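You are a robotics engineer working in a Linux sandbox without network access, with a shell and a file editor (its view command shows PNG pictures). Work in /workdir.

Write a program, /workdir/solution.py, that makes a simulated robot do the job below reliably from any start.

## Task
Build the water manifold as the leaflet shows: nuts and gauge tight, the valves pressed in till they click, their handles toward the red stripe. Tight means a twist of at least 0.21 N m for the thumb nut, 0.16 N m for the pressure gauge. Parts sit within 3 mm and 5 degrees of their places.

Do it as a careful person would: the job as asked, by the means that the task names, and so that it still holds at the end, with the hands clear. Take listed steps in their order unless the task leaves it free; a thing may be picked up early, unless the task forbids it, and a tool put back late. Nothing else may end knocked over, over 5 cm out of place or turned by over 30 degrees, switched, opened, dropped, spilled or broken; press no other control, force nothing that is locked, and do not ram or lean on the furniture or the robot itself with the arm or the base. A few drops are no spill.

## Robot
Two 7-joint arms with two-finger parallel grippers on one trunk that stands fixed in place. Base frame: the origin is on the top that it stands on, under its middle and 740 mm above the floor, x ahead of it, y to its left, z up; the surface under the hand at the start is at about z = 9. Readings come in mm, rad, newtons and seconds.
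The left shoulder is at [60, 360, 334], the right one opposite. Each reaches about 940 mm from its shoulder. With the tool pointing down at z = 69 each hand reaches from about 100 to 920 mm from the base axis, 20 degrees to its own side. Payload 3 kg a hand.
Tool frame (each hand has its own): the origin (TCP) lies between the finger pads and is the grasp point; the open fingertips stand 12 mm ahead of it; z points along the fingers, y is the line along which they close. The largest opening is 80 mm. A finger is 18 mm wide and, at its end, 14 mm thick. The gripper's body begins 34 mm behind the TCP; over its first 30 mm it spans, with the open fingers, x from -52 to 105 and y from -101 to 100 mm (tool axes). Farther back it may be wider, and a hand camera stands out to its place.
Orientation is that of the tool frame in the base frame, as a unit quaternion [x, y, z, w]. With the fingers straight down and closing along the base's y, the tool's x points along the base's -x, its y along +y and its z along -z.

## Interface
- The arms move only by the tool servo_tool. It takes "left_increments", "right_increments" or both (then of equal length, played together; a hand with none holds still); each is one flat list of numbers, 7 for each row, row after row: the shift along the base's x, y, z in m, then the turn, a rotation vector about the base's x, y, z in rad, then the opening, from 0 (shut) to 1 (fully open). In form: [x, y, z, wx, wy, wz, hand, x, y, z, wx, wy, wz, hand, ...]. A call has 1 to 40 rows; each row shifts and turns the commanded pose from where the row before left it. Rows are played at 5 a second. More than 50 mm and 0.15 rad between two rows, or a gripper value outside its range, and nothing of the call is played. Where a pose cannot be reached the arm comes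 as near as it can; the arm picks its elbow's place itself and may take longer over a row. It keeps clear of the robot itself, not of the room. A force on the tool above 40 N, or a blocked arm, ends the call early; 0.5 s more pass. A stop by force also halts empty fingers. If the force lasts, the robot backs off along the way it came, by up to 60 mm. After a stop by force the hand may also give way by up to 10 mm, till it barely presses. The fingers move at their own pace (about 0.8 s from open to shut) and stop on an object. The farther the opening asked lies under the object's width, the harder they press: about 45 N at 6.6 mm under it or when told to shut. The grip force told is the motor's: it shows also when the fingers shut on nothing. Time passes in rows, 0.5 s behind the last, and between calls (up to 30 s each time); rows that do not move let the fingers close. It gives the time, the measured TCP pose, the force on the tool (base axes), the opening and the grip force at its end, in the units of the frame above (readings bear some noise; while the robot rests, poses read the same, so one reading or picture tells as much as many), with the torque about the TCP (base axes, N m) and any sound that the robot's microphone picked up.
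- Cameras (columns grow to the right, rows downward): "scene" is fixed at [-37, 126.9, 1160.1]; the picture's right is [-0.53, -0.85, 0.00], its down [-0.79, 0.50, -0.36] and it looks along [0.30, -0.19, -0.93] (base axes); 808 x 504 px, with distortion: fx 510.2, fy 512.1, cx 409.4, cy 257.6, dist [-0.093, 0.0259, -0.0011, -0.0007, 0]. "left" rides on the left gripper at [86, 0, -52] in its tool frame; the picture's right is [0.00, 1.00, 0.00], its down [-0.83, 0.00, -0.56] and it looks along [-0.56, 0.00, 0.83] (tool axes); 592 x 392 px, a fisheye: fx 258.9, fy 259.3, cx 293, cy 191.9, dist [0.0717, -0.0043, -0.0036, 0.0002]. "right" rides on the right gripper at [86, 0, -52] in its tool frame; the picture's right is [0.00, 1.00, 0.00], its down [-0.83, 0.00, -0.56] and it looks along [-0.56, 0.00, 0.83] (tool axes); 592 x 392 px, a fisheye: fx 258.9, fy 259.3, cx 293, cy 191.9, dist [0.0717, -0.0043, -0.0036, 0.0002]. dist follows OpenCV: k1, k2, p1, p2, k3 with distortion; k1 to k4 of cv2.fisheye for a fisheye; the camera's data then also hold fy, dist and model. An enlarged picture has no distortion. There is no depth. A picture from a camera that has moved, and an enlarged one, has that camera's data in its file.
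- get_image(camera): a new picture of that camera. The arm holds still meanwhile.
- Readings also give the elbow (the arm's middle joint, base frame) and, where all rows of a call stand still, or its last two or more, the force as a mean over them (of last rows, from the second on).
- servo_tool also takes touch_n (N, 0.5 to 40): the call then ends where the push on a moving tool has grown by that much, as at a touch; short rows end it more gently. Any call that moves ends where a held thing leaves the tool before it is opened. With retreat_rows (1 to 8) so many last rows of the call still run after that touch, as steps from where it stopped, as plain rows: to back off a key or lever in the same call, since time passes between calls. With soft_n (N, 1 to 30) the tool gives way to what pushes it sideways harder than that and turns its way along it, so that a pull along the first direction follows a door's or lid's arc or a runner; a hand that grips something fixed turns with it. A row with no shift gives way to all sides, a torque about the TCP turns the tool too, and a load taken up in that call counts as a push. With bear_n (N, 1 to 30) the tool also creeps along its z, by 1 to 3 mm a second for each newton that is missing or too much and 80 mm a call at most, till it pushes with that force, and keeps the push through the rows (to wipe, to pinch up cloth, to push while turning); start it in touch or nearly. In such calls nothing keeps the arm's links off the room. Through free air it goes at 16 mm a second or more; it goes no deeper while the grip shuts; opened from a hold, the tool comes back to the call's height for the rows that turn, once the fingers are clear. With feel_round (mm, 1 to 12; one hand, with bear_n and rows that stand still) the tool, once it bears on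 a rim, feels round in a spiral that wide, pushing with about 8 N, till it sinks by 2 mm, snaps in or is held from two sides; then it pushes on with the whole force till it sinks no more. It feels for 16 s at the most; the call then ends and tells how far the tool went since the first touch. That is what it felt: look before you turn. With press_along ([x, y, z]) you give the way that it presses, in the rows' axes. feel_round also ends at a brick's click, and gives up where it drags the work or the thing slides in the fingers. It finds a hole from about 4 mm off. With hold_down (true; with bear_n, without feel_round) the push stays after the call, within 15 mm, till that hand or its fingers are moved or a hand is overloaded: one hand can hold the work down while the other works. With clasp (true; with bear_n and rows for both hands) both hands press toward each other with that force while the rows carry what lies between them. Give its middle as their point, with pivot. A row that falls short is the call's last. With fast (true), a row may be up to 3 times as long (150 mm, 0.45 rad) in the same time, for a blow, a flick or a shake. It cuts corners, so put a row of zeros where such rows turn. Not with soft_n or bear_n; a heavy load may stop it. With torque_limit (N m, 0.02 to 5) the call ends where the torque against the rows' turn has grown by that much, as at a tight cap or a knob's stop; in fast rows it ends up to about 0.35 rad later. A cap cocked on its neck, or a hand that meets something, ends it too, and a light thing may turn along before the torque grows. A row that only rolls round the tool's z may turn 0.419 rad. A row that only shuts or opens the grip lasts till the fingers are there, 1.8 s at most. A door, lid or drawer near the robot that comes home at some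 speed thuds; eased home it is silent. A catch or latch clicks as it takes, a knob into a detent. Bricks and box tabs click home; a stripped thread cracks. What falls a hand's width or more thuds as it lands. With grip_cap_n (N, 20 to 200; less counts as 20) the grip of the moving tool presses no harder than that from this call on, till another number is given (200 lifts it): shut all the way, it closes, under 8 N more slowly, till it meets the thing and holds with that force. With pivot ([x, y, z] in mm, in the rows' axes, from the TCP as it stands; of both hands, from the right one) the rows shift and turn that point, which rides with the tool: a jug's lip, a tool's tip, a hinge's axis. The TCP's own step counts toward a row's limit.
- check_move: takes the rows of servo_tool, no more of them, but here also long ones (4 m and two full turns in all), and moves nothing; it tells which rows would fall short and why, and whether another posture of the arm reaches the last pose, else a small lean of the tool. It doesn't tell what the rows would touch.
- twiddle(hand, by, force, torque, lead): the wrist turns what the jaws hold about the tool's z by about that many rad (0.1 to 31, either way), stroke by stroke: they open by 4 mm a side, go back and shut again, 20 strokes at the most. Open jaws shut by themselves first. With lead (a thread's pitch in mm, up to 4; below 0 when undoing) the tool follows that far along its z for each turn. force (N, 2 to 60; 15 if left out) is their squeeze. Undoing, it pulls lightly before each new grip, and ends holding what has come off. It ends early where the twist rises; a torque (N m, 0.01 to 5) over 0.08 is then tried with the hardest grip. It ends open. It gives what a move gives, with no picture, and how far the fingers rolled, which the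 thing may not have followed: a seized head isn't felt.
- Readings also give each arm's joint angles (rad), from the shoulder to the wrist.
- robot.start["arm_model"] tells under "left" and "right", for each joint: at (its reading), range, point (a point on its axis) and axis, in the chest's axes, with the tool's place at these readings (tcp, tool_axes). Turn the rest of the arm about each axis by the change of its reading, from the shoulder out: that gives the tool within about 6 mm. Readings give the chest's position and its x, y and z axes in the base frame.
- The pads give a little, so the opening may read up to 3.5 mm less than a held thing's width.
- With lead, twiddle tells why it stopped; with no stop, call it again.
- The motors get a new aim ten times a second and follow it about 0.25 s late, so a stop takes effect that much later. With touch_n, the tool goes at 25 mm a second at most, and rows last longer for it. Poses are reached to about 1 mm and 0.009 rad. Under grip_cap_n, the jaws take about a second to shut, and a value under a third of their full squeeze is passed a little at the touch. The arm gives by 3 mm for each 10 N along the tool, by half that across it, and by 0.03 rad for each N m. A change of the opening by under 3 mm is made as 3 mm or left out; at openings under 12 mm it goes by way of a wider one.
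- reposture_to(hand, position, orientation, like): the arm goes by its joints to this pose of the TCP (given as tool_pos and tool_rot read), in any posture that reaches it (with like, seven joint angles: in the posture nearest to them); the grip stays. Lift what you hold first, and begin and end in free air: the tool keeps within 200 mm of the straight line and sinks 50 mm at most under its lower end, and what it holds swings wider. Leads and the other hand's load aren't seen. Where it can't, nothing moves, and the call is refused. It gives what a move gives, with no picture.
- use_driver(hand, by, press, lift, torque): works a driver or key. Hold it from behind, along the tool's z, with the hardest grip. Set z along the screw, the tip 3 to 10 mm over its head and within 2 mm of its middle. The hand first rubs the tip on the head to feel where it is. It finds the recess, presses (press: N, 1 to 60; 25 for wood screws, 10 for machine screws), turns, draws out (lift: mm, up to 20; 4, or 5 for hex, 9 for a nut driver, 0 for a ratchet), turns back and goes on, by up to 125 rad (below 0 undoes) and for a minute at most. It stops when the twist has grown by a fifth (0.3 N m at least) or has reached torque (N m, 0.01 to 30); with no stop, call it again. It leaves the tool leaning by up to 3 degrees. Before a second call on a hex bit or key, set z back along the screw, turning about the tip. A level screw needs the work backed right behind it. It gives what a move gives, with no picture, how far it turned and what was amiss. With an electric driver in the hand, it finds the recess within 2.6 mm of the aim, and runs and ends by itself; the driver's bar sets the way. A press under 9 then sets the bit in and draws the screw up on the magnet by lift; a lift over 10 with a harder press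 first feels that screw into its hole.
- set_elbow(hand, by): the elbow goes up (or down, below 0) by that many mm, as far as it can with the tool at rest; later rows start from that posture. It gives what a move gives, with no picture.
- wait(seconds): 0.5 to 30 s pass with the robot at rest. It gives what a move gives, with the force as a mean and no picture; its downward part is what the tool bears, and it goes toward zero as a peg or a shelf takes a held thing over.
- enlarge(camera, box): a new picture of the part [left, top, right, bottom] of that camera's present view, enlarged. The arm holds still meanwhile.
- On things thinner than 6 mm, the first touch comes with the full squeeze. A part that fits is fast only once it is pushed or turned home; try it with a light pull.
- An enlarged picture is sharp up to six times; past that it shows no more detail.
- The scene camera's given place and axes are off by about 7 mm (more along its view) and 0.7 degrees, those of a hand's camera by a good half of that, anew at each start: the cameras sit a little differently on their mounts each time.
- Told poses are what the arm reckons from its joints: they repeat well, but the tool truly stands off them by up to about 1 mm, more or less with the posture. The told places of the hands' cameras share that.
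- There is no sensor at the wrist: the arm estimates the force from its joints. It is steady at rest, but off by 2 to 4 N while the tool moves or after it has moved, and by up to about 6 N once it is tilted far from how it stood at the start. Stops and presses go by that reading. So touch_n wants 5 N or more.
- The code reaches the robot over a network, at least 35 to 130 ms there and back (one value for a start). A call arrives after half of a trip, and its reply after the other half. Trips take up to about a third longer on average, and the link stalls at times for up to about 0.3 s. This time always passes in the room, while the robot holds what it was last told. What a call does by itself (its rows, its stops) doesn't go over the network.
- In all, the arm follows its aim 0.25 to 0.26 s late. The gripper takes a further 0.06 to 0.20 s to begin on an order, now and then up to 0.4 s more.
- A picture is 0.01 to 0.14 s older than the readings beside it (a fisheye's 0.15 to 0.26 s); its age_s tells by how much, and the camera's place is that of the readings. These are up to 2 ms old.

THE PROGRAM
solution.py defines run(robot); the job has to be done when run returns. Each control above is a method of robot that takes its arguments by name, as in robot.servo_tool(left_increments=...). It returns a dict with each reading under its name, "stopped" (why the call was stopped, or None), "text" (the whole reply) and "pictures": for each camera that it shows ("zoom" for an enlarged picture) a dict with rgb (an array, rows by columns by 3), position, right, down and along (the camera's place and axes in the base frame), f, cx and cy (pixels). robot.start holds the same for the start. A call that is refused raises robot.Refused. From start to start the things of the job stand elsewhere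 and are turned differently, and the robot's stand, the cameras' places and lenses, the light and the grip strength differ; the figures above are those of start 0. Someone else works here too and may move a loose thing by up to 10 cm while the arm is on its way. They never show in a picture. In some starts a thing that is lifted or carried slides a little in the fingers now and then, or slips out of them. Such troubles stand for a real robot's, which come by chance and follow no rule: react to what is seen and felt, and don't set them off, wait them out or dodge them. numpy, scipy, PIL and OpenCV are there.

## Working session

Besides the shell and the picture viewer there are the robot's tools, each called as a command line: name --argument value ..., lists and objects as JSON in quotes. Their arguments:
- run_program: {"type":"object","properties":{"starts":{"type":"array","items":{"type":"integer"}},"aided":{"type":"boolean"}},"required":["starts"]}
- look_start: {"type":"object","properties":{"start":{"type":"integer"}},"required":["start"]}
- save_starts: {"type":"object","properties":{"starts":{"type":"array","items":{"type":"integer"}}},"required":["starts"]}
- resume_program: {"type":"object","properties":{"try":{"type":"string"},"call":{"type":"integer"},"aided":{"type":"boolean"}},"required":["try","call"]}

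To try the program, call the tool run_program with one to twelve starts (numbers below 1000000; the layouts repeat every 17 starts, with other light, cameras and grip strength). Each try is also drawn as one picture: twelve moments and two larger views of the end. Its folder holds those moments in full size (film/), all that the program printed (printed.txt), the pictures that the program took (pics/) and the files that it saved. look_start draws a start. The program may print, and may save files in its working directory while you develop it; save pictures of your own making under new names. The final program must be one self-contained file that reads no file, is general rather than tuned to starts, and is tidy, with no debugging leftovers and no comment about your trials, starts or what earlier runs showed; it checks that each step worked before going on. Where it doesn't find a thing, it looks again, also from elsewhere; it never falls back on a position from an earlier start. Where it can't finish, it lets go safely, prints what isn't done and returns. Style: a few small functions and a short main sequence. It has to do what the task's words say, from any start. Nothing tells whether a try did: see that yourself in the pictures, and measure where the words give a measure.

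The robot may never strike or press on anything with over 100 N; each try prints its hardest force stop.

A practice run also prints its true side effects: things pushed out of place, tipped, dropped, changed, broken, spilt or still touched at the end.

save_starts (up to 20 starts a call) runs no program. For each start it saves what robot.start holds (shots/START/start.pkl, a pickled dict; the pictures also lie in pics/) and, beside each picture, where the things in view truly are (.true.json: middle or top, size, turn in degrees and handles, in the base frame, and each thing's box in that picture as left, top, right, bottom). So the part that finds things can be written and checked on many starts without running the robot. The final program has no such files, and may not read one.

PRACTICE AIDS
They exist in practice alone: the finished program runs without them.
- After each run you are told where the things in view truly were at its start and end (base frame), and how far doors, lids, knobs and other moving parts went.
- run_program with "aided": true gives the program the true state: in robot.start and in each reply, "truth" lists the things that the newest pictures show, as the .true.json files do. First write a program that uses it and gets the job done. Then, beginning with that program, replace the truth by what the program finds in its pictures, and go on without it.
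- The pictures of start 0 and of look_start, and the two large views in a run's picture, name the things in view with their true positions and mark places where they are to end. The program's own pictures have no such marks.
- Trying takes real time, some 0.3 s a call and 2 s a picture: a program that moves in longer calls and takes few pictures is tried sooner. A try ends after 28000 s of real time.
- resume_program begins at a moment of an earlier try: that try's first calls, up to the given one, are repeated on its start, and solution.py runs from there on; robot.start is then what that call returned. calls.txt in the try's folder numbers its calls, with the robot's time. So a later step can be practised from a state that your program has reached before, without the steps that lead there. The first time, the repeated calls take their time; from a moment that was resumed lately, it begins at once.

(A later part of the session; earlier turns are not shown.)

```bash
cd /workdir && cat src/work.py src/main.py
```

```text
# ---------------------------------------------------------------- taking parts

HELD, SLIPPED = [.04, .04, .04, .01, .03, .02], [1, .04, 1, .01, 1, .02]


def look_about(cell, place, distance, *views):
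    """Pictures of a place from two sides, with those that there are already."""
    def from_aside(_, ways):
        return 6 * (1 - ways[:, 2]) + sum(25 * np.maximum(0, ways @ unit(view.T[:3, 3] - place) - 0.8) for view in views)

    while len(views) < 2:
        views += (cell.look(go_look(cell, cell.arms, place, distance, (0.1, 0.4, 0.65, 0.9), from_aside)),)
    return views


def seek_missing(cell, place):
    """Seek the parts whose place is not known: about a place, then on the whole bench."""
    if any(part.T is None for part in cell.parts):
        with contextlib.suppress(Trouble):
            find_parts(cell, look_about(cell, place * [1, 1, 0], 330), place, (220, 220))
    if any(part.T is None for part in cell.parts):
        find_parts(cell, overview(cell, cell.rng.uniform(-70, 70, 2)), apply(cell.plate.T, (40, 0, 0)), (400, 740))


def inspect(cell, part):
    """Look at a part from two sides and learn how it, and what lies about it, stands now; whether it is still there."""
    middle = part.middle
    views = look_about(cell, middle, 210 + part.kind.radius / 2)
    for other in cell.parts:
        if other.T is not None and not other.step and norm(other.middle - middle) < 150 + other.kind.radius:
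            mask_known(views, cell.things(other))
            if other is part or other.kind.match(views, other.T[None])[1] > 0.8:
                other.T = search(other.kind, views, cell.things(other), apply(other.T, [other.kind.heart]), other.T)
    find_parts(cell, views, middle, (140, 140))
    return part.T is not None and norm(part.middle - middle) < 40


def choose(cell, kind):
    """The part of a kind to take next, freshly seen; one that lies on the plate comes first."""
    def rank(part):
        return (np.abs(apply(inv(cell.plate.T), part.middle)[:2]) > (103, 190)).any(), part.tries // 2

    for _ in range(3):
        place = cell.plate.middle
        if loose := [part for part in cell.parts if part.kind is kind and not part.step and part.T is not None]:
            part = min(loose, key=rank)
            place = part.middle
            if inspect(cell, part):
                return part
        seek_missing(cell, place)
    raise Trouble(f"no {kind.name} is to be seen")


def close_up(cell, arm, kind, T):
    arm.rest()
    return cell.look(arm, apply(T, kind.corners))


def grasp(arm, part, k):
    """From before a grasp: go in, close the fingers and see that they hold the part."""
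    before, opening, goal, width = arm.T, arm.opening, part.T @ part.kind.grasps[k], part.kind.widths[k]
    if not arm.slide(goal @ shift(z=-BACK / 3), touch_n=8)["stopped"]:
        arm.slide(goal, touch_n=8)
    if apart(arm.T, goal)[0] < 3.5:
        arm.grip(0)
        if -4.5 < arm.gap - width < 4:
            arm.load, arm.width, arm.sure, part.step, part.tries = part, arm.gap, False, None, 0
            arm.hold = part.kind.grasps[k] @ pose((inv(goal) @ arm.T)[:3, 3] * [1, 0, 1])
            return
        arm.grip(opening)
    part.missed.append(goal)
    arm.slide(before, touch_n=15)
    raise Trouble(f"the {part.kind.name} was not where the fingers went")


def measure_hold(cell, arm, *views):
    """See how the part lies between the fingers, where it may have slid or tipped; the picture of that."""
    def fit(hold, shares, reaches):
        T, quality = kind.fit(views, arm.T @ inv(hold), cell.things(), slack_along(arm.T, shares), reaches)
        return inv(T) @ arm.T, quality

    def score(found):
        return found[1] - 0.15 - np.dot(apart(found[0], arm.hold), (0.004, 0.3))

    arm.rest()
    if arm.gap < arm.width - 4:
        raise Trouble(f"the {arm.load.kind.name} has slipped out")
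    kind, views = arm.load.kind, [cell.look(arm), *views]
    hold, quality = fit(arm.hold, HELD, (5, 3, 2, 1.2))
    note("hold", kind.name, (inv(hold) - inv(arm.hold))[:3, 3], np.degrees(rotvec(inv(hold) @ arm.hold)), "q %.2f" % quality, err(cell, kind, arm.T @ inv(hold)))
    if quality < 0.58:
        slid = [fit(arm.hold @ inv(pose((x, 0, z), Y * tip)), SLIPPED, (8, 3))
                for x in (-9, 0, 9) for z in (-4, 5, 14) for tip in np.linspace(-0.45, 0.45, 5)]
        best = max((fit(each, SLIPPED, (3, 2, 1.2)) for each, _ in sorted(slid, key=score)[-4:]), key=score)
        note("slid?", (inv(best[0]) - inv(arm.hold))[:3, 3], np.degrees(rotvec(inv(best[0]) @ arm.hold)), "q %.2f score %.2f" % (best[1], score(best)), err(cell, kind, arm.T @ inv(best[0])))
        hold = best[0] if score(best) > quality else hold
    arm.sure = len(views) > 1 or (arm.sure or quality > 0.45) and not has_slid(arm.hold, hold)
    arm.hold = hold
    return views[0]


def has_slid(before, hold):
    return np.greater(apart(before, hold), (4, 0.06)).any()


def drag_clear(cell, part):
    """Slide a part out of a tight spot, with the shut fingertips on top of it."""
    def drag(arm, way, q):
        note("drag", part.kind.name, arm.name, part.middle, way)
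        arm.grip(0)
        travel(cell, arm, q)
        arm.check_reach(-BACK * Z)
        arm.slide(shift(z=-BACK - 20) @ arm.T, 3, touch_n=6)
        arm.play(way / 30, (0, 0, 0), 30, bear_n=7, press_along=[0, 0, -1])
        arm.slide(shift(z=BACK) @ arm.T, 8)
        part.T = pose(way) @ part.T

    first_that_works(drag, draggings(cell, part)[:15])


def approach(cell, options):
    """Bring an opened hand before the first of the grasps that it can get to; the arm and that grasp."""
    def go(arm, k, opening, q):
        arm.grip(opening)
        travel(cell, arm, q)
        arm.check_reach(BACK * arm.T[:3, 2])

    return first_that_works(go, options[:12])[:2]


def pick_up(cell, kind, goals):
    """Take up a loose part of a kind in a way that leads to one of the goals."""
    part = choose(cell, kind)
    part.tries += 1
    if part.tries % 4 == 0 or not (options := pickings(cell, part, goals)):
        drag_clear(cell, part)
        raise Trouble(f"the {kind.name} lay in a tight spot")
    arm, k = approach(cell, options)
    note("pick", kind.name, arm.name, arm.opening, kind.grasps[k][:3, 3], kind.grasps[k][:3, 2], (part.T @ kind.grasps[k])[:3, 2])
    view, slack = close_up(cell, arm, kind, part.T), LEVEL.copy()
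    slack[:3, :3] = np.eye(3) - 0.98 * np.outer(*[unit(part.middle - view.T[:3, 3])] * 2)
    T, quality = kind.fit([view], part.T, cell.things(part), slack)
    note("last look", (T - part.T)[:3, 3], np.degrees(rotvec(T @ inv(part.T))), "q %.2f" % quality, err(cell, kind, T))
    if quality < max(0.35, 0.76 - 0.12 * part.tries):
        raise Trouble(f"the {kind.name} seems to have been moved")
    part.T = T
    grasp(arm, part, k)
    if arm.slide(shift(z=15) @ arm.T, touch_n=15)["stopped"] and arm.gap > arm.width - 4:
        let_go(arm, TIGHT)
        raise Trouble(f"the {kind.name} is stuck")
    arm.slide(shift(z=kind.radius / 2) @ arm.T @ shift(z=-BACK * 0.7), 8, touch_n=20)
    measure_hold(cell, arm)


def present(cell, giver, costs):
    """Bring the other hand before one of the cheapest grasps, and see the hold with both cameras; that grasp and its picture."""
    def meet(k, q_giver, q_taker):
        note("meet", kind.widths[k], kind.grasps[k][:3, 3], kind.grasps[k][:3, 2], giver.chain.forward(q_giver[None])[0][0][:3, 2:].T)
        taker.grip(kind.widths[k] + SPARE)
        travel(cell, giver, q_giver)
        swing_to(cell, taker, q_taker)

    kind, taker = giver.load.kind, cell.other(giver)
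    costs = costs + kind.beside(giver.hold, round(giver.gap) + 1)
    options = [(k, *meeting(cell, giver, kind.grasps[k])) for k in np.argsort(costs)[:4] if costs[k] < np.inf]
    options.sort(key=lambda option: costs[option[0]] + option[1])
    k, _, _ = first_that_works(meet, [(k, *postures) for k, cost, *postures in options if cost < 60])
    view = close_up(cell, taker, kind, giver.T @ inv(giver.hold))
    measure_hold(cell, giver, view)
    return k, view


def hand_over(cell, giver, goals):
    """Pass the part to the other hand, which takes it by a grasp that leads to a goal, unless it has slid meanwhile."""
    part, kind, taker, before = giver.load, giver.load.kind, cell.other(giver), giver.hold
    k, view = present(cell, giver, prospects(cell, part, goals)[taker])
    if has_slid(before, giver.hold) or kind.beside(giver.hold, round(giver.gap) - 4)[k] == np.inf:
        return
    T = giver.T @ inv(giver.hold)
    part.T, quality = kind.fit([view], T, [], FREE * 0.03)
    note("taker sees", (inv(T) @ part.T)[:3, 3], np.degrees(rotvec(inv(T) @ part.T)), "q %.2f" % quality, err(cell, kind, part.T))
    grasp(taker, part, k)
    clear = giver.T @ shift(z=-BACK)
    let_go(giver, SPARE)
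    if apart(giver.T, clear)[0] > 10:
        taker.slide(pose((giver.T - clear)[:3, 3]) @ taker.T, touch_n=10)
    measure_hold(cell, taker)


def fetch(cell, kind, goals):
    """Get a part of a kind into a hand that can put it at one of the goals; that arm."""
    if not any(arm.load for arm in cell.arms):
        pick_up(cell, kind, goals)
    for _ in range(6):
        arm = max(cell.arms, key=lambda arm: bool(arm.load))
        if placings(cell, arm, arm.load, goals, arm.hold[None], [arm.gap])[0][0] > 30:
            hand_over(cell, arm, goals)
        elif arm.sure:
            return arm
        else:
            present(cell, arm, kind.costs)
    raise Trouble(f"the {kind.name} cannot be brought to its place")


def let_go(arm, spare):
    """Open the fingers and draw back."""
    arm.load.T, arm.load = arm.T @ inv(arm.hold), None
    arm.grip(max(arm.width + spare, arm.gap))
    arm.slide(arm.T @ shift(z=-BACK), touch_n=20)


def over_free_spot(cell, arm):
    """Bring what the hand holds over a free spot of the bench."""
    kind, spots = arm.load.kind, grid(cell.plate.T[:3, 3], (180, 540), 60).reshape(-1, 3)
    poses = shift(z=2) @ rest_poses(kind, spots)[::3]
    room = gaps(kind.shape, poses, cell.things()[1:])
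    poses, room = poses[room > 10], room[room > 10]
    fits = gaps(hand_shape(round(arm.gap) + SPARE, BACK), poses @ arm.hold, cell.things(), 12) > 1
    some = cell.rng.permutation(np.flatnonzero(fits))[:250]
    tools = poses[some] @ arm.hold
    q, cost = reach_costs(cell, arm, tools, kind.hover @ tools)
    best = np.argsort(cost + norm(tools[:, :2, 3] - (400, 0), axis=1) / 100 - room[some] / 5)[:5]
    first_that_works(travel, [(cell, arm, q[k]) for k in best if cost[k] < np.inf])


def set_down(arm):
    """Lower what the hand holds till it rests, and let go."""
    arm.slide(shift(z=-5 - apply(arm.T @ inv(arm.hold), arm.load.kind.corners)[:, 2].min()) @ arm.T, 3, touch_n=6)
    let_go(arm, SPARE)


def recover(cell, keep):
    """After trouble: seek a part that has left the fingers, and keep or lay down one that has not."""
    for arm in cell.arms:
        if arm.load:
            arm.grip(0)
            if arm.gap < 3:
                arm.load.T, arm.load = None, None
                arm.slide(shift(z=BACK) @ arm.T, 8, touch_n=15)
                arm.grip(80)
                seek_missing(cell, arm.T[:3, 3])
            elif arm.gap < arm.width - 4 or not keep:
                over_free_spot(cell, arm)
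                set_down(arm)


# ---------------------------------------------------------------- putting parts in

PITCH = 1.5
SEATED = np.diag([.3, .3, .3, .05, .05, 1])
LOOKS_SEATED = np.array([3.5, 2.6, 0.045])


@dataclasses.dataclass
class Step:
    """One part to put in: its seat on its base, how high over it the part enters and rests, and what makes it fast."""
    name: str
    base: str
    seat: np.ndarray
    enters: float
    rests: float = 0
    fasten: object = None


def back_out(arm, why):
    """Lift the held part off its place and tell the trouble."""
    arm.slide(arm.load.kind.hover @ arm.T, touch_n=15)
    raise Trouble(f"the {arm.load.kind.name} {why}")


def aim(cell, arm, base, seat):
    """See the held part and its place in the same picture; the tool's pose with the part seated."""
    view = measure_hold(cell, arm)
    if not arm.sure:
        back_out(arm, "has slid in the fingers")
    others = [thing for thing in cell.things() if thing[1] is not base.T] + [(arm.load.kind.shape, arm.T @ inv(arm.hold))]
    place, fits = base.kind.fit([view], base.T, others, np.diag([.1, .1, .02, .002, .002, .005]), (3, 2, 1.2))
    note("aim", (place @ seat - base.T @ seat)[:3, 3], "q %.2f" % fits)
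    return place @ seat @ arm.hold


def put_in(cell, arm, base, step):
    """Bring the held part over its place and lower it till it rests there; the tool's pose with the part seated."""
    kind = arm.load.kind
    _, (k,), (q,) = placings(cell, arm, arm.load, base.T @ step.seat @ kind.turns, arm.hold[None], [arm.gap])
    seat = step.seat @ kind.turns[k]
    travel(cell, arm, q)
    for height in (step.enters + 10, step.enters + 3):
        seated = aim(cell, arm, base, seat)
        arm.slide(shift(z=height) @ seated, 4, touch_n=8)
    arm.slide(shift(z=step.rests - 3) @ seated, 2, touch_n=6)
    note("left", (arm.T - seated)[:3, 3])
    if (arm.T - seated)[2, 3] > step.rests + 2.5:
        arm.play((0, 0, 0), (0, 0, 0), 3, bear_n=8, feel_round=3, press_along=[0, 0, -1])
        note("left after feeling", (arm.T - seated)[:3, 3])
    if (arm.T - seated)[2, 3] > step.rests + 2.5 or arm.gap < arm.width - 4:
        back_out(arm, "does not go in")
    return seated


def swivel(arm, angle, **guards):
    """Turn the held part about its own upright axis, as far as the wrist allows."""
    limits = arm.q[6] - np.array([arm.chain.low[6] + 0.1, arm.chain.high[6] - 0.1])
    angle = np.clip(angle, *sorted(limits * (arm.chain.axis[6] @ arm.chain.tool[:3, 2])))
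    offset = (arm.T @ inv(arm.hold) - arm.T)[:3, 3] * [1, 1, 0]
    arm.play((0, 0, 0), Z * angle / 22, 22, pivot=offset.tolist(), **guards)


def catch_thread(arm):
    """Turn the part under a light push, see by a pull that it has caught, and centre the open hand on it."""
    axis = (arm.T @ inv(arm.hold))[:3, 3]
    swivel(arm, -2.4, bear_n=6, torque_limit=0.2)
    started = arm.T
    reply = arm.slide(shift(z=6) @ started, 0.6, touch_n=9)
    note("pull", reply["stopped"], (arm.T - started)[:3, 3])
    if (arm.T - started)[2, 3] > 3:
        back_out(arm, "has not caught its thread")
    arm.slide(started, 1, touch_n=6)
    arm.grip(arm.width + 8)
    arm.slide(pose((*axis[:2], arm.T[2, 3]), Z * heading(arm.T[:3, 1])) @ spin(Z, -np.pi / 2) @ DOWN, 1, touch_n=8)


def screw(torque, arm, seated):
    """Turn the part down on its thread till it is tight."""
    catch_thread(arm)
    for _ in range(6):
        if (left := (arm.T - seated)[2, 3]) > -4.5:
            reply = arm.call("twiddle", hand=arm.name, by=float(np.clip(4.5 * left, 8, 28)), lead=0.9 * PITCH, torque=torque)
            note("left", (arm.T - seated)[:3, 3])
            if "twist" in (reply["stopped"] or ""):
                return True
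    return False


def press(arm, seated):
    """Push the part home till it clicks, and ease the push."""
    for force in (30, 37):
        beyond = shift(z=-force / 2) @ seated
        if not arm.load.clicked and not arm.slide(beyond, 1, touch_n=force)["stopped"]:
            arm.play((arm.T - beyond)[:3, 3] / 5, (0, 0, 0), 5)
        note("left", (arm.T - seated)[:3, 3], arm.read("contact_force"))
    return arm.load.clicked or (arm.T - seated)[2, 3] < 3


def square_up(part, goals):
    """Take a part to stand upright over the nearest goal, and square unless it is plainly turned; that goal and turn."""
    goal = min(goals, key=lambda goal: apart(goal, part.T)[1])
    off = inv(goal) @ part.T
    turn = heading(off[:3, 0]) if off[0, 0] < 0.95 else 0
    part.T = goal @ pose(Z * max(0, off[2, 3]), Z * turn)
    return goal, turn


def make_fast(arm, step, seated):
    """Fasten the held part where it needs that, and let go of it."""
    arm.load.fast = not step.fasten or step.fasten(arm, seated)
    arm.load.step = step
    let_go(arm, TIGHT + 1)


def grip_again(cell, part, goals):
    """Grip a part that stands in its place, turn it square and fasten it anew."""
    step, (goal, turn), part.tries = part.step, square_up(part, goals), part.tries + 1
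    arm, k = approach(cell, [way for way in pickings(cell, part, goals) if part.kind.grasps[way[1], 2, 2] < -0.96])
    note("again", part.kind.name, arm.name, arm.opening, part.kind.grasps[k][:3, 3], part.kind.grasps[k][:3, 2], turn)
    grasp(arm, part, k)
    if turn:
        swivel(arm, -turn, touch_n=20)
    make_fast(arm, step, pose(goal[:3, 3], (arm.T @ inv(arm.hold))[:3, :3]) @ arm.hold)


def deviation(cell, part, goals):
    """How far pictures from two sides show the part aside of its goal, above it (mm) and turned (rad), even half round."""
    kind, (goal, _) = part.kind, square_up(part, goals)
    cell.arms[0].rest()
    views = [cell.look(arm) for arm in cell.arms if norm(arm.T[:3, 3] - part.middle) < 130]
    views = look_about(cell, part.middle, 180 + kind.radius / 2, *views)
    mask_known(views, [])
    fits = [kind.fit(views, part.T @ spin(Z, yaw), cell.things(part), SEATED, (5, 3, 2, 1.2))
            for yaw in ((0, np.pi) if len(goals) == 1 else (0,))]
    part.T, quality = max(fits, key=lambda found: found[1] + kind.share(views, found[0]))
    note("sits", part.kind.name, (part.T - goal)[:3, 3], np.degrees(rotvec(part.T @ inv(goal))), "q %.2f" % quality, err(cell, part.kind, part.T))
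    off = (part.T - goal)[:3, 3]
    return np.array([norm(off[:2]), off[2], apart(part.T, goal)[1]] if quality > 0.35 else [np.inf] * 3)


def install(cell, step):
    """Put a part in unless one stands there, and see that it is fast and sits; if it doesn't, mend that and tell the trouble."""
    kind = kinds()[step.name]
    base = next((part for part in cell.parts if part.kind.name == step.base), cell.plate)
    goals = base.T @ step.seat @ kind.turns
    if not any(part.step is step for part in cell.parts):
        arm = fetch(cell, kind, goals)
        make_fast(arm, step, put_in(cell, arm, base, step))
    part = next(part for part in cell.parts if part.step is step)
    off = deviation(cell, part, goals)
    if not part.fast or (off > LOOKS_SEATED * (1 + min(part.doubts, 3) / 5)).any():
        part.doubts += 1
        if step.fasten and (part.fast or off.max() < 12):
            grip_again(cell, part, goals)
        else:
            part.step = None
        raise Trouble(f"the {kind.name} did not sit in its place")


STEPS = [Step("blue bar", "plate", shift(45, 0, 26.2), 18), Step("red bar", "plate", shift(-45, 0, 26.2), 18),
         *(Step("strap", "plate", shift(0, y, 47.2), 24) for y in STUDS),
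         *(Step("nut", "plate", shift(0, y, 64), 16, 8, functools.partial(screw, 0.33)) for y in STUDS),
         Step("gauge", "blue bar", shift(0, GAUGE_PORT, 37.8), 8, 4.5, functools.partial(screw, 0.27)),
         *(Step(f"{colour} valve", f"{colour} bar", pose((0, y, 30.8), Z * np.pi), 15, 7, press)
           for colour in ("blue", "red") for y in PORTS)]


def persist(cell, action, *arguments):
    """Try an action till it works, fifteen times at most."""
    for arm in cell.arms:
        arm.chain.shunned.clear()
    for attempt in range(15):
        try:
            return action(cell, *arguments)
        except Trouble as trouble:
            print(f"Trouble: {trouble}")
            note("TROUBLE", trouble)
            with contextlib.suppress(Trouble):
                recover(cell, keep=attempt % 3 < 2)
    raise Trouble("given up")


def run(robot):
    cell, todo = Cell(robot), list(STEPS)
    cell.start = robot.start
    with contextlib.suppress(Trouble):
        survey(cell)
        seek_missing(cell, cell.plate.T[:3, 3])
        while todo:
            save(cell, "s%d" % (13 - len(todo)))
            persist(cell, install, todo[0])
            todo.pop(0)
    for arm in cell.arms:
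        with contextlib.suppress(Trouble):
            recover(cell, keep=False)
        with contextlib.suppress(Trouble):
            if arm.load:
                set_down(arm)
            park(cell, arm, [cell.other(arm).q])
    print("Not done: " + ", ".join(step.name for step in todo) if todo else "The manifold is built.")
    final(cell)
```

```bash
cd /workdir && cat src/geom.py src/shapes.py; cat devlog.py; cat dev.py; cat ed.py
```

```text
import collections
import contextlib
import dataclasses
import functools
import itertools
import math
import re

import cv2
import numpy as np
from numpy.linalg import inv, norm
from scipy import ndimage
from scipy.optimize import least_squares
from scipy.spatial import ConvexHull
from scipy.spatial.transform import Rotation

# ---------------------------------------------------------------- poses (4x4, mm)

X, Y, Z = np.eye(3)


def pose(p=(0, 0, 0), turn=(0, 0, 0)):
    """Pose from a position and a rotation vector or matrix."""
    T = np.eye(4)
    turn = np.asarray(turn, float)
    T[:3, :3] = turn if turn.ndim == 2 else cv2.Rodrigues(turn.copy())[0]
    T[:3, 3] = p
    return T


def shift(x=0.0, y=0.0, z=0.0):
    return pose((x, y, z))


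def spin(axis, angle):
    return pose(turn=np.asarray(axis) * angle)


def shifts(points):
    return np.eye(4) + np.pad(np.asarray(points, float)[:, :, None], ((0, 0), (0, 1), (3, 0)))


def apply(T, points):
    return np.asarray(points, float) @ T[:3, :3].T + T[:3, 3]


def rotvec(T):
    return Rotation.from_matrix(T[:3, :3]).as_rotvec()


def unit(v):
    return v / np.maximum(norm(v, axis=-1, keepdims=True), 1e-9)


def heading(v):
    return math.atan2(v[1], v[0])


def apart(A, B):
    """Distance (mm) and angle (rad) between two poses."""
    return norm(A[:3, 3] - B[:3, 3]), norm(rotvec(inv(A) @ B))


# ---------------------------------------------------------------- shapes


class Solid:
    """A convex piece of a thing, of one colour."""

    def __init__(self, colour, points):
        self.colour, self.hull = colour, ConvexHull(points)
        self.points = self.hull.points[self.hull.vertices]
        self.planes = np.unique(self.hull.equations.round(4), axis=0)
        self.centre = self.points.mean(0)
        self.radius = norm(self.points - self.centre, axis=1).max()

    def height(self, points):
        """How far the points stand over each face."""
        return points @ self.planes[:, :3].T + self.planes[:, 3]

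    def entry(self, eye, rays):
        """How far along each ray the solid begins (inf: missed)."""
        speed = rays @ self.planes[:, :3].T
        t = -self.height(eye) / np.where(np.abs(speed) < 1e-9, 1e-9, speed)
        near, far = np.where(speed < 0, t, 0).max(1), np.where(speed >= 0, t, np.inf).min(1)
        return np.where(near < far, near, np.inf)

    def outline(self, eye, step):
        """Points on the outline as seen from eye, and the outward directions there."""
        front = self.hull.equations @ [*eye, 1] > 0
        face, corner = np.nonzero(front[:, None] & ~front[self.hull.neighbors])
        a, b = (self.hull.points[self.hull.simplices[face, (corner + k) % 3]] for k in (1, 2))
        out = np.cross(b - a, unit((a + b) / 2 - eye))
        lengths = norm(out, axis=1) + 1e-9
        ends = np.cumsum(lengths)
        s = np.arange(step / 2, lengths.sum(), step)
        i = np.searchsorted(ends, s)
        points = b[i] + (a - b)[i] * ((ends[i] - s) / lengths[i])[:, None]
        return points, unit(out[i]) * np.sign(((points - self.centre) * out[i]).sum(1, keepdims=True))


def box(colour, x, y, z, bevel=0.0):
    corners = np.array(list(itertools.product(x, y, z)), float)
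    inward = np.sign(corners.mean(0) - corners) * bevel
    return Solid(colour, np.vstack([corners + inward * (1 - axis) for axis in np.eye(3)]))


def mirrored(points, sides=(1,)):
    """A plain solid from its corners on the +y side."""
    return Solid(None, [(sx * x, sy * y, z) for x, y, z in points for sx in sides for sy in (1, -1)])


def rod(colour, width, span, at=(0, 0), along=2, bevel=0.0, sides=28):
    angles = np.arange(sides) * 2 * np.pi / sides
    rings = [(width / 2, span[0] + bevel), (width / 2, span[1] - bevel),
             (width / 2 - bevel, span[0]), (width / 2 - bevel, span[1])]
    points = [(at[0] + r * np.cos(a), at[1] + r * np.sin(a), h) for r, h in rings for a in angles]
    return Solid(colour, np.roll(points, along + 1, axis=1))


def gaps(shape, poses, things, far=60.0):
    """The room (mm, at most far) between a shape at each of its poses and the things."""
    poses = np.asarray(poses).reshape(-1, 4, 4)
    room, centres, radii = np.full(len(poses), float(far)), np.array([a.centre for a in shape]), [a.radius for a in shape]
    for solids, T in things:
        M = inv(T) @ poses
        places = centres @ M[:, :3, :3].swapaxes(1, 2) + M[:, None, :3, 3]
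        for b in solids:
            close = b.height(places).max(-1) - radii < room[:, None]
            for k in np.flatnonzero(close.any(0)):
                a, near = shape[k], close[:, k]
                R, t = M[near, :3, :3], M[near, None, :3, 3]
                split = np.maximum(b.height(a.points @ R.swapaxes(1, 2) + t).min(1).max(1),
                                   a.height((b.points - t) @ R).min(1).max(1))
                room[near] = np.minimum(room[near], split)
    return room


@functools.cache
def hand_shape(gap, back=0):
    """Fingers, body, camera and wrist in the tool frame, with the space they pass as they draw back that far."""
    profile = [(9, 0, 12), (9, 14, 12), (9, 14, -2), (11, 0, -34), (11, 27, -34)]
    shape = [Solid(None, [(sx * x, sy * (gap / 2 + y), z) for x, y, z in profile for sx in (1, -1)]) for sy in (1, -1)]
    shape += [mirrored([(17, 98, -34), (21, 102, -42), (24, 102, -160), (44, 20, -160)], (1, -1)),
              mirrored([(20, 15, -104), (70, 15, -62), (92, 15, -48), (103, 15, -48), (114, 15, -72), (94, 15, -90)]),
              box(None, (-53, -20), (-19, 19), (-100, -45), 1), rod(None, 100, (-260, -108), sides=12)]
    return [Solid(None, np.vstack([solid.points, solid.points - back * Z])) for solid in shape]


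def bar_shape(colour):
    shape = [box(colour, (-14.6, 14.6), (-160, 159.5), (0.2, 29.7), 0.6),
             rod("brass", 26.2, (159.5, 167.5), (15, 0), 1), rod("brass", 20.6, (167.5, 185.2), (15, 0), 1, 0.7)]
    shape += [box(colour, (-18.5, 18.5), (y - 3, y + 3), (0.2, 30.8), 0.4) for y in (-118.7, 118.7)]
    for y in PORTS:
        shape += [rod(colour, 28, (29.7, 45), (0, y), bevel=0.5), rod("bore", 15.9, (44.9, 45.05), (0, y))]
    if colour == "blue":
        shape += [rod("brass", 24.6, (29.7, 45.3), (0, GAUGE_PORT), bevel=0.5),
                  rod("bore", 12.2, (45.2, 45.35), (0, GAUGE_PORT))]
    return shape


def valve_shape(colour):
    return [rod("brass", 15.3, (0, 14.7), bevel=1), rod("brass", 24.8, (14.7, 19)),
            box(colour, (-11.7, 11.7), (-11.7, 11.7), (19, 50.5), 1.2), rod(colour, 21.6, (50.5, 66.8), bevel=1),
            rod("pale", 18.7, (66.8, 67)), rod(colour, 10, (67, 67.05)), rod("brass", 8.5, (11.7, 18), (0, 35), 0),
            box("cream", (17.8, 24), (-6, 6), (19.7, 54.6), 1.3)]


def plate_shape():
    """x runs from the red stripe to the blue one, y toward the inlets."""
    shape = [box("grey", (-103, 103), (-190, 190), (0, 18)),
             box("blue", (70.2, 91.8), (-19.8, 109.8), (18, 18.1)), box("red", (-91.8, -70.2), (-19.8, 109.8), (18, 18.1))]
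    for y in STUDS:
        span = (y - 11.8, y + 11.8)
        shape += [box("dark", x, span, (18, top), 0.6) for x, top in
                  [((-69.8, 69.8), 26.2), ((-29.1, 29.1), 43.7), ((61, 69.7), 43.7), ((-69.7, -61), 43.7)]]
        shape.append(rod("pale", 8.2, (43.7, 79.5), (0, y), bevel=1))
    return shape


LENS = [Solid(None, [(86, y, -52) for y in (-15, 15)] + [(x, y, z) for x, z in ((80, -26), (60, -42)) for y in (-20, 20)])]
STUDS, PORTS, GAUGE_PORT = (135.0, -135.0), (91.8, 35.8, -20.2), -83.3
PLATE = plate_shape()
STRAP = [box("pale", (-67.8, 67.8), (-12, 12), (16.8, 16.9)), box("pale", (-61.8, 61.8), (-12, 12), (8.8, 8.9)),
         box("steel", (-67.8, 67.8), (-12, 12), (8.9, 16.8)), rod("bore", 9.4, (8.75, 16.95)),
         box("steel", (61.8, 67.8), (-12, 12), (0, 8.9)), box("steel", (-67.8, -61.8), (-12, 12), (0, 8.9))]
NUT = [rod("brass", 17, (0, 7)), rod("dark", 31.3, (7, 18.9), bevel=0.3)]
GAUGE = [rod("brass", 11.5, (0, 8)), rod("brass", 20, (8, 19.5)), rod("pale", 49, (19.5, 19.6)),
         rod("chrome", 50, (19.6, 41.7)), rod("pale", 49.4, (41.7, 41.8))]
BLOCK = [box("brown", (-108, 108), (-108, 108), (0, 20))]
LEAFLET = [Solid("print", [(x, y, z) for x, z in [(0, 0), (134, 265), (193, 0)] for y in (-210, 210)])]
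TABLE = [box("wood", (-2000, 2000), (-2000, 2000), (-100, 0))]
WALLS = [box(None, (480, 900), (-2000, 2000), (0, 1500)), box(None, (-1000, 900), (-1200, -808), (0, 1500)),
         box(None, (140, 900), (-2000, 2000), (730, 1500)), box(None, (-1000, 900), (-2000, 2000), (940, 1500)),
         box(None, (-1000, 900), (-1200, -745), (0, 3)), box(None, (-1000, 900), (745, 2000), (0, 3))]
POLE = [rod(None, 104, (0, 90), sides=12), box(None, (-120, 72), (-36, 36), (90, 122)),
        mirrored([(28, 36, 122), (-120, 36, 122), (-70, 36, 870), (-200, 36, 870)]), box(None, (-200, -40), (-90, 90), (870, 1000))]
FOOT = [Solid(None, np.vstack([rod(None, 148, (0, 20), sides=16).points, rod(None, 120, (20, 140), sides=16).points])),
        mirrored([(-155, 70, 0), (-155, 70, 90), (-15, 96, 0), (-15, 96, 25), (-60, 96, 25), (0, 60, 140)]),
        rod(None, 120, (140, 390), sides=16)]


# ==== dev
import pickle,time,os
np.set_printoptions(precision=2,suppress=True,linewidth=200)
_LOG=open('log.txt','w'); _N=[0]; _T0=time.time(); _VIEWS=[]; _TR=[]
def note(*a):
    print('  #',*a,file=_LOG,flush=True)
_call=Arm.call
def _logged(self,control,**k):
    try: r=_call(self,control,**k)
    except Trouble as e:
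        print('REFUSED',self.name,e,file=_LOG,flush=True); raise
    _N[0]+=1
    if control=='check_move':
        if 'short' in r['text']: print('CHECK',r['text'][:150],file=_LOG,flush=True)
    elif control not in('wait',):
        extra={a:b for a,b in k.items() if 'increments' not in a and a not in('position','orientation','like','hand','camera')}
        inc=k.get(self.name+'_increments')
        known=('time_s','left_','right_','chest','left ','right ','stops so far','truth')
        txt=' | '.join(l[:230] for l in r['text'].split('\n') if l and not l.startswith(known)) if control not in('get_image','enlarge') else len(_VIEWS)
        print(_N[0],'%.0fs/%.0f'%(self.readings['time_s'],time.time()-_T0),self.name[0].upper(),control[:6],extra or '',('d=%s'%(np.array(inc[:3])*len(inc)/7*1000)) if inc else '',self.T[:3,3],'F',self.read('contact_force'),'gap',self.gap,txt,file=_LOG,flush=True)
    return r
Arm.call=_logged
_look=Cell.look
def _look2(self,arm,points=None):
    v=_look(self,arm,points); pic=list(arm.readings['pictures'].values())[0]
    _VIEWS.append(1)
    tr=arm.readings.get('truth'); _TR[:]=[tr]+_TR[:8]
    pickle.dump(dict(truth=tr,pic=pic,h=arm.name,mount=arm.mount,tool=v.tool,gap=arm.gap,q=[a.q for a in self.arms],gaps=[a.gap for a in self.arms],hold=arm.hold if arm.load else None,load=arm.load and arm.load.kind.name,
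       plate=self.plate and self.plate.T,parts=[(p.kind.name,p.T,bool(p.step)) for p in self.parts]),open('v%03d.pkl'%(len(_VIEWS)-1),'wb'))
    return v
Cell.look=_look2
def save(cell,name):
    ix=lambda p:None if p is None else cell.parts.index(p)
    S=dict(n=_N[0],plate=cell.plate.T,fix=[T for _,T in cell.fixtures[-2:]],parts=[(p.kind.name,p.T,bool(p.step)) for p in cell.parts],arms=[(a.mount,a.opening,ix(a.load),a.hold,a.camera) for a in cell.arms],start={k:v for k,v in cell.start.items()} if name=='s0' else None)
    pickle.dump(S,open(name+'.pkl','wb')); print('SAVED',name,'call',_N[0],file=_LOG,flush=True)
def restore(robot,path):
    S=pickle.load(open(path,'rb')); S['start']=pickle.load(open(os.path.dirname(path)+'/s0.pkl','rb'))['start']; now=robot.start; _N[0]=S['n']
    class R:
        start=S['start']
        def __getattr__(s,k): return getattr(robot,k)
    cell=Cell(R()); cell.start=S['start']; cell.arms[0].readings.update(now)
    cell.plate=Part(Looks(PLATE,6),S['plate']); cell.unseen.clear()
    cell.fixtures+=[(PLATE,cell.plate.T),(WALLS,cell.plate.T),(BLOCK,S['fix'][0]),(LEAFLET,S['fix'][1])]
    for n,T,pl in S['parts']:
        cell.parts.append(Part(kinds()[n],T)); cell.parts[-1].step=pl
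    for a,(m,o,l,h,c) in zip(cell.arms,S['arms']): a.mount,a.opening,a.load,a.hold=m,o,None if l is None else cell.parts[l],h
    return cell
def truth(cell,word):
    for t in cell.arms[0].readings.get('truth') or []:
        if word in str(t.get('name')): note('TRUTH',{k:v for k,v in t.items() if k not in ('box','boxes')})

_NAMES={'red bar':'hot water manifold','blue bar':'cold water manifold','red valve':'hot outlet valve','blue valve':'cold outlet valve','nut':'thumb nut','gauge':'pressure gauge','strap':'clamp strap'}
def err(cell,kind,T):
    c=apply(T,kind.centre); best=None
    for tr in _TR:
        ts=[t for t in tr or [] if t['name']==_NAMES[kind.name]]
        if ts:
            t=min(ts,key=lambda t:np.linalg.norm(c-t['centre']))
            if best is None or np.linalg.norm(c-t['centre'])<np.linalg.norm(c-best['centre'])-30: best=t
    if best is None: return ''
    return 'ERR %s tilt %.0f/%s'%(np.round(c-best['centre'],1),np.degrees(np.arccos(np.clip(T[2,2],-1,1))),best.get('tilt'))
def final(cell):
        r=cell.arms[0].call('get_image',camera='scene'); tr=r.get('truth') or []
        for t in tr: note('END',t['name'],apply(inv(cell.plate.T),t['centre']).round(1),t['yaw'],t.get('tilt'))
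_SW=[]; _swing=Arm.swing; _ARMS=[]
_cinit=Cell.__init__
def _cinit2(self,robot):
    _cinit(self,robot); _ARMS[:]=self.arms
Cell.__init__=_cinit2
def _swing2(self,q):
    o=_ARMS[self is _ARMS[0]]
    d=dict(arm=self.name,q0=self.q,q1=np.array(q),oq=o.q,gap=self.gap,ogap=o.gap,load=self.load and self.load.kind.name,hold=self.hold if self.load else None,n=_N[0],ok=False)
    try:
        r=_swing(self,q); d['ok']=r is not False; d['q2']=self.q; return r
    finally:
        _SW.append(d)
        with open('swings.pkl','ab') as f: pickle.dump(d,f)
Arm.swing=_swing2
def which(robot,run='022'):
    import glob
    for p in sorted(glob.glob(f'/workdir/runs/{run}_start*/s0.pkl')):
        S=pickle.load(open(p,'rb'))
        if np.allclose(S['start']['left_tool_pos'],robot.start['left_tool_pos']) and np.allclose(S['start']['right_tool_pos'],robot.start['right_tool_pos']): return p
import pickle,sys,glob,json,os
for f in ['geom','shapes','view','see','kin','arm','move','find','plan','work','main']:
    if os.path.exists(f'/workdir/src/{f}.py'): exec(compile(open(f'/workdir/src/{f}.py').read(),f,'exec'))
from mont import mont
np.set_printoptions(precision=2,suppress=True,linewidth=160)
def ortho(view,T,xs,ys,res,grid=10):
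    """rectified on plane z=0 of T; picture: x up, y left"""
    gx=np.arange(xs[1],xs[0],-res); gy=np.arange(ys[1],ys[0],-res)
    P=np.stack(np.broadcast_arrays(gx[:,None],gy[None,:],0.),-1)
    im=view.sample(view.rgb,view.project(apply(T,P)))[...,::-1].copy()
    if grid:
        o=im.copy()
        for x in np.arange(np.ceil(xs[0]/grid)*grid,xs[1],grid):
            r=int(round((xs[1]-x)/res)); cv2.line(o,(0,r),(im.shape[1],r),(0,255,0),1); cv2.putText(im,'%d'%x,(0,r),0,.35,(0,0,0))
        for y in np.arange(np.ceil(ys[0]/grid)*grid,ys[1],grid):
            c=int(round((ys[1]-y)/res)); cv2.line(o,(c,0),(c,im.shape[0]),(0,255,0),1); cv2.putText(im,'%d'%y,(c-8,10),0,.3,(0,0,0))
        im=cv2.addWeighted(im,.8,o,.2,0)
    return im
def draw(view,things,others=(),step=1.5,scale=1,im=None):
    if im is None: im=cv2.resize(view.rgb[...,::-1].copy(),None,fx=scale,fy=scale,interpolation=cv2.INTER_CUBIC)
    for k,(shape,T) in enumerate(things):
        p,o,c=visible_outline(view,shape,T,[t for j,t in enumerate(things) if j!=k]+list(others),step)
        if len(p):
            for u in (view.project(apply(T,p))+.5)*scale-.5: cv2.circle(im,(int(u[0]*16),int(u[1]*16)),12,(0,255,0),-1,cv2.LINE_AA,4)
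    return im
def loadpic(f):
    p=json.load(open(f[:-4]+'.json')); p['rgb']=cv2.imread(f)[...,::-1].copy(); return p
def note(*a): print("  #",*a)
def err(*a): return ""
def lastrun(s): return sorted(glob.glob(f'/workdir/runs/*_start{s}'))[-1]
_CELLS={}
class FakeRobot:
    class Refused(Exception):pass
    def __init__(s,st): s.start=st
def lv(run,k):
    """view k of a run, with .robot, .d (logged state), .things"""
    d=pickle.load(open(f'{run}/v{k:03d}.pkl','rb')); s=int(run.split('start')[-1])%17
    if s not in _CELLS: _CELLS[s]=Cell(FakeRobot(pickle.load(open(f'/workdir/shots/{s}/start.pkl','rb'))))
    cell=_CELLS[s]; v=View(d['pic'],d['mount']); v.tool=d['tool']; v.d=d
    v.robot=[(hand_shape(round(d['gap']))[:3],d['tool'])]
    for a,q,g in zip(cell.arms,d['q'],d['gaps']):
        v.robot+=[(BALL,pose(p)) for p in a.chain.links(q[None])[0][:(7 if a.name==d['h'] else 10)]]
        if a.name!=d['h']: v.robot.append((hand_shape(round(g)),a.chain.forward(q[None])[0][0]))
    v.fixed=[(TABLE,np.eye(4)),(POLE,np.eye(4))]+[a.foot for a in cell.arms]+([(PLATE,d['plate']),(WALLS,d['plate'])] if d['plate'] is not None else [])
    v.parts=[(kinds()[n].shape,T) for n,T,p in d['parts'] if T is not None]
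    return v
def wire(v,things,im=None,col=(0,255,0),step=2):
    im=v.rgb[...,::-1].copy() if im is None else np.ascontiguousarray(im)
    for solids,T in things:
        for s in solids:
            p,_=s.outline(apply(inv(T),v.T[:3,3]),step)
            for u in v.project(apply(T,p)):
                if abs(u).max()<2000: cv2.circle(im,(int(u[0]+.5),int(u[1]+.5)),0,col,-1)
    return im
def edgepic(v,shape,T,others=(),reach=1.5,step=2,im=None):
    if im is None: im=v.rgb[...,::-1].copy()
    e=find_edges(v,shape,T,list(others)+v.robot,reach,step)
    for p,w,m in zip(v.project(apply(T,e[0])),e[3],misfit(v,e,T)):
        cv2.circle(im,(int(p[0]*16),int(p[1]*16)),10,(0,255,0) if w>.5 and abs(m)<reach/2 else (255,0,255),-1,cv2.LINE_AA,4)
    return im
def cell_at(run,k,sname='s0'):
    """Cell as at view k of a run"""
    S=pickle.load(open(f'{run}/s0.pkl','rb')); d=pickle.load(open(f'{run}/v{k:03d}.pkl','rb'))
    cell=Cell(FakeRobot(S['start'])); cell.plate=Part(Looks(PLATE,6),d['plate']); cell.unseen.clear()
    cell.fixtures+=[(PLATE,cell.plate.T),(WALLS,cell.plate.T),(BLOCK,S['fix'][0]),(LEAFLET,S['fix'][1])]
    for n,T,pl in d['parts']:
        cell.parts.append(Part(kinds()[n],T)); cell.parts[-1].step=pl; cell.parts[-1].tries=1
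    for a,q,g,m in zip(cell.arms,d['q'],d['gaps'],S['arms']):
        setq(a,q,g); a.mount=m[0]
        if a.name==d['h'] and d['load']:
            c=[p for p in cell.parts if p.kind.name==d['load'] and not p.step]
            a.load=c[0] if len(c)==1 else cell.parts[d['li']] if 'li' in d else c[0]; a.hold=d['hold']; a.width=g
    return cell
def setq(a,q,g=None):
    T=a.chain.forward(np.array(q)[None])[0][0]
    a.readings.update({a.name+'_joint angles':list(q),a.name+'_tool_pos':list(T[:3,3]),a.name+'_tool_rot':list(Rotation.from_matrix(T[:3,:3]).as_quat())})
    if g is not None: a.readings[a.name+'_finger_gap']=g
def nviews(run): return len(glob.glob(run+'/v*.pkl'))
def goals_of(cell,step):
    base=next((p for p in cell.parts if p.kind.name==step.base),cell.plate)
    return base.T@step.seat@kinds()[step.name].turns
def tname(cell,solids):
    for n in ('TABLE','POLE','PLATE','WALLS','BLOCK','LEAFLET','FOOT','BALL'):
        if solids is globals()[n]: return n
    return next((k.name for k in kinds().values() if k.shape is solids),'other')
def why(cell,shape,T,things,lim=4):
    out=[]
    for solids,U in things:
        for i,a in enumerate(shape):
            for j,b in enumerate(solids):
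                g=gaps([a],T,[([b],U)])[0]
                if g<lim: out.append(f'h{i}-{tname(cell,solids)}{j}:{g:.1f}')
    return ' '.join(out)
def views_before(run,word):
    """index of the last view before each log line containing word"""
    k=None; out=[]
    for l in open(run+'/log.txt'):
        if ' get_im ' in l or ' enlarg ' in l: k=int(l.split()[-1])
        if word in l and k not in out: out.append(k)
    return out
LOGH=[]
def swings(run):
    out=[]
    if not os.path.exists(run+'/swings.pkl'): return out
    with open(run+'/swings.pkl','rb') as f:
        while True:
            try: out.append(pickle.load(f))
            except EOFError: return out
def sub(f,a,b):
    f='/workdir/'+f; s=open(f).read(); assert s.count(a)==1,(f,a,s.count(a)); open(f,'w').write(s.replace(a,b))
```

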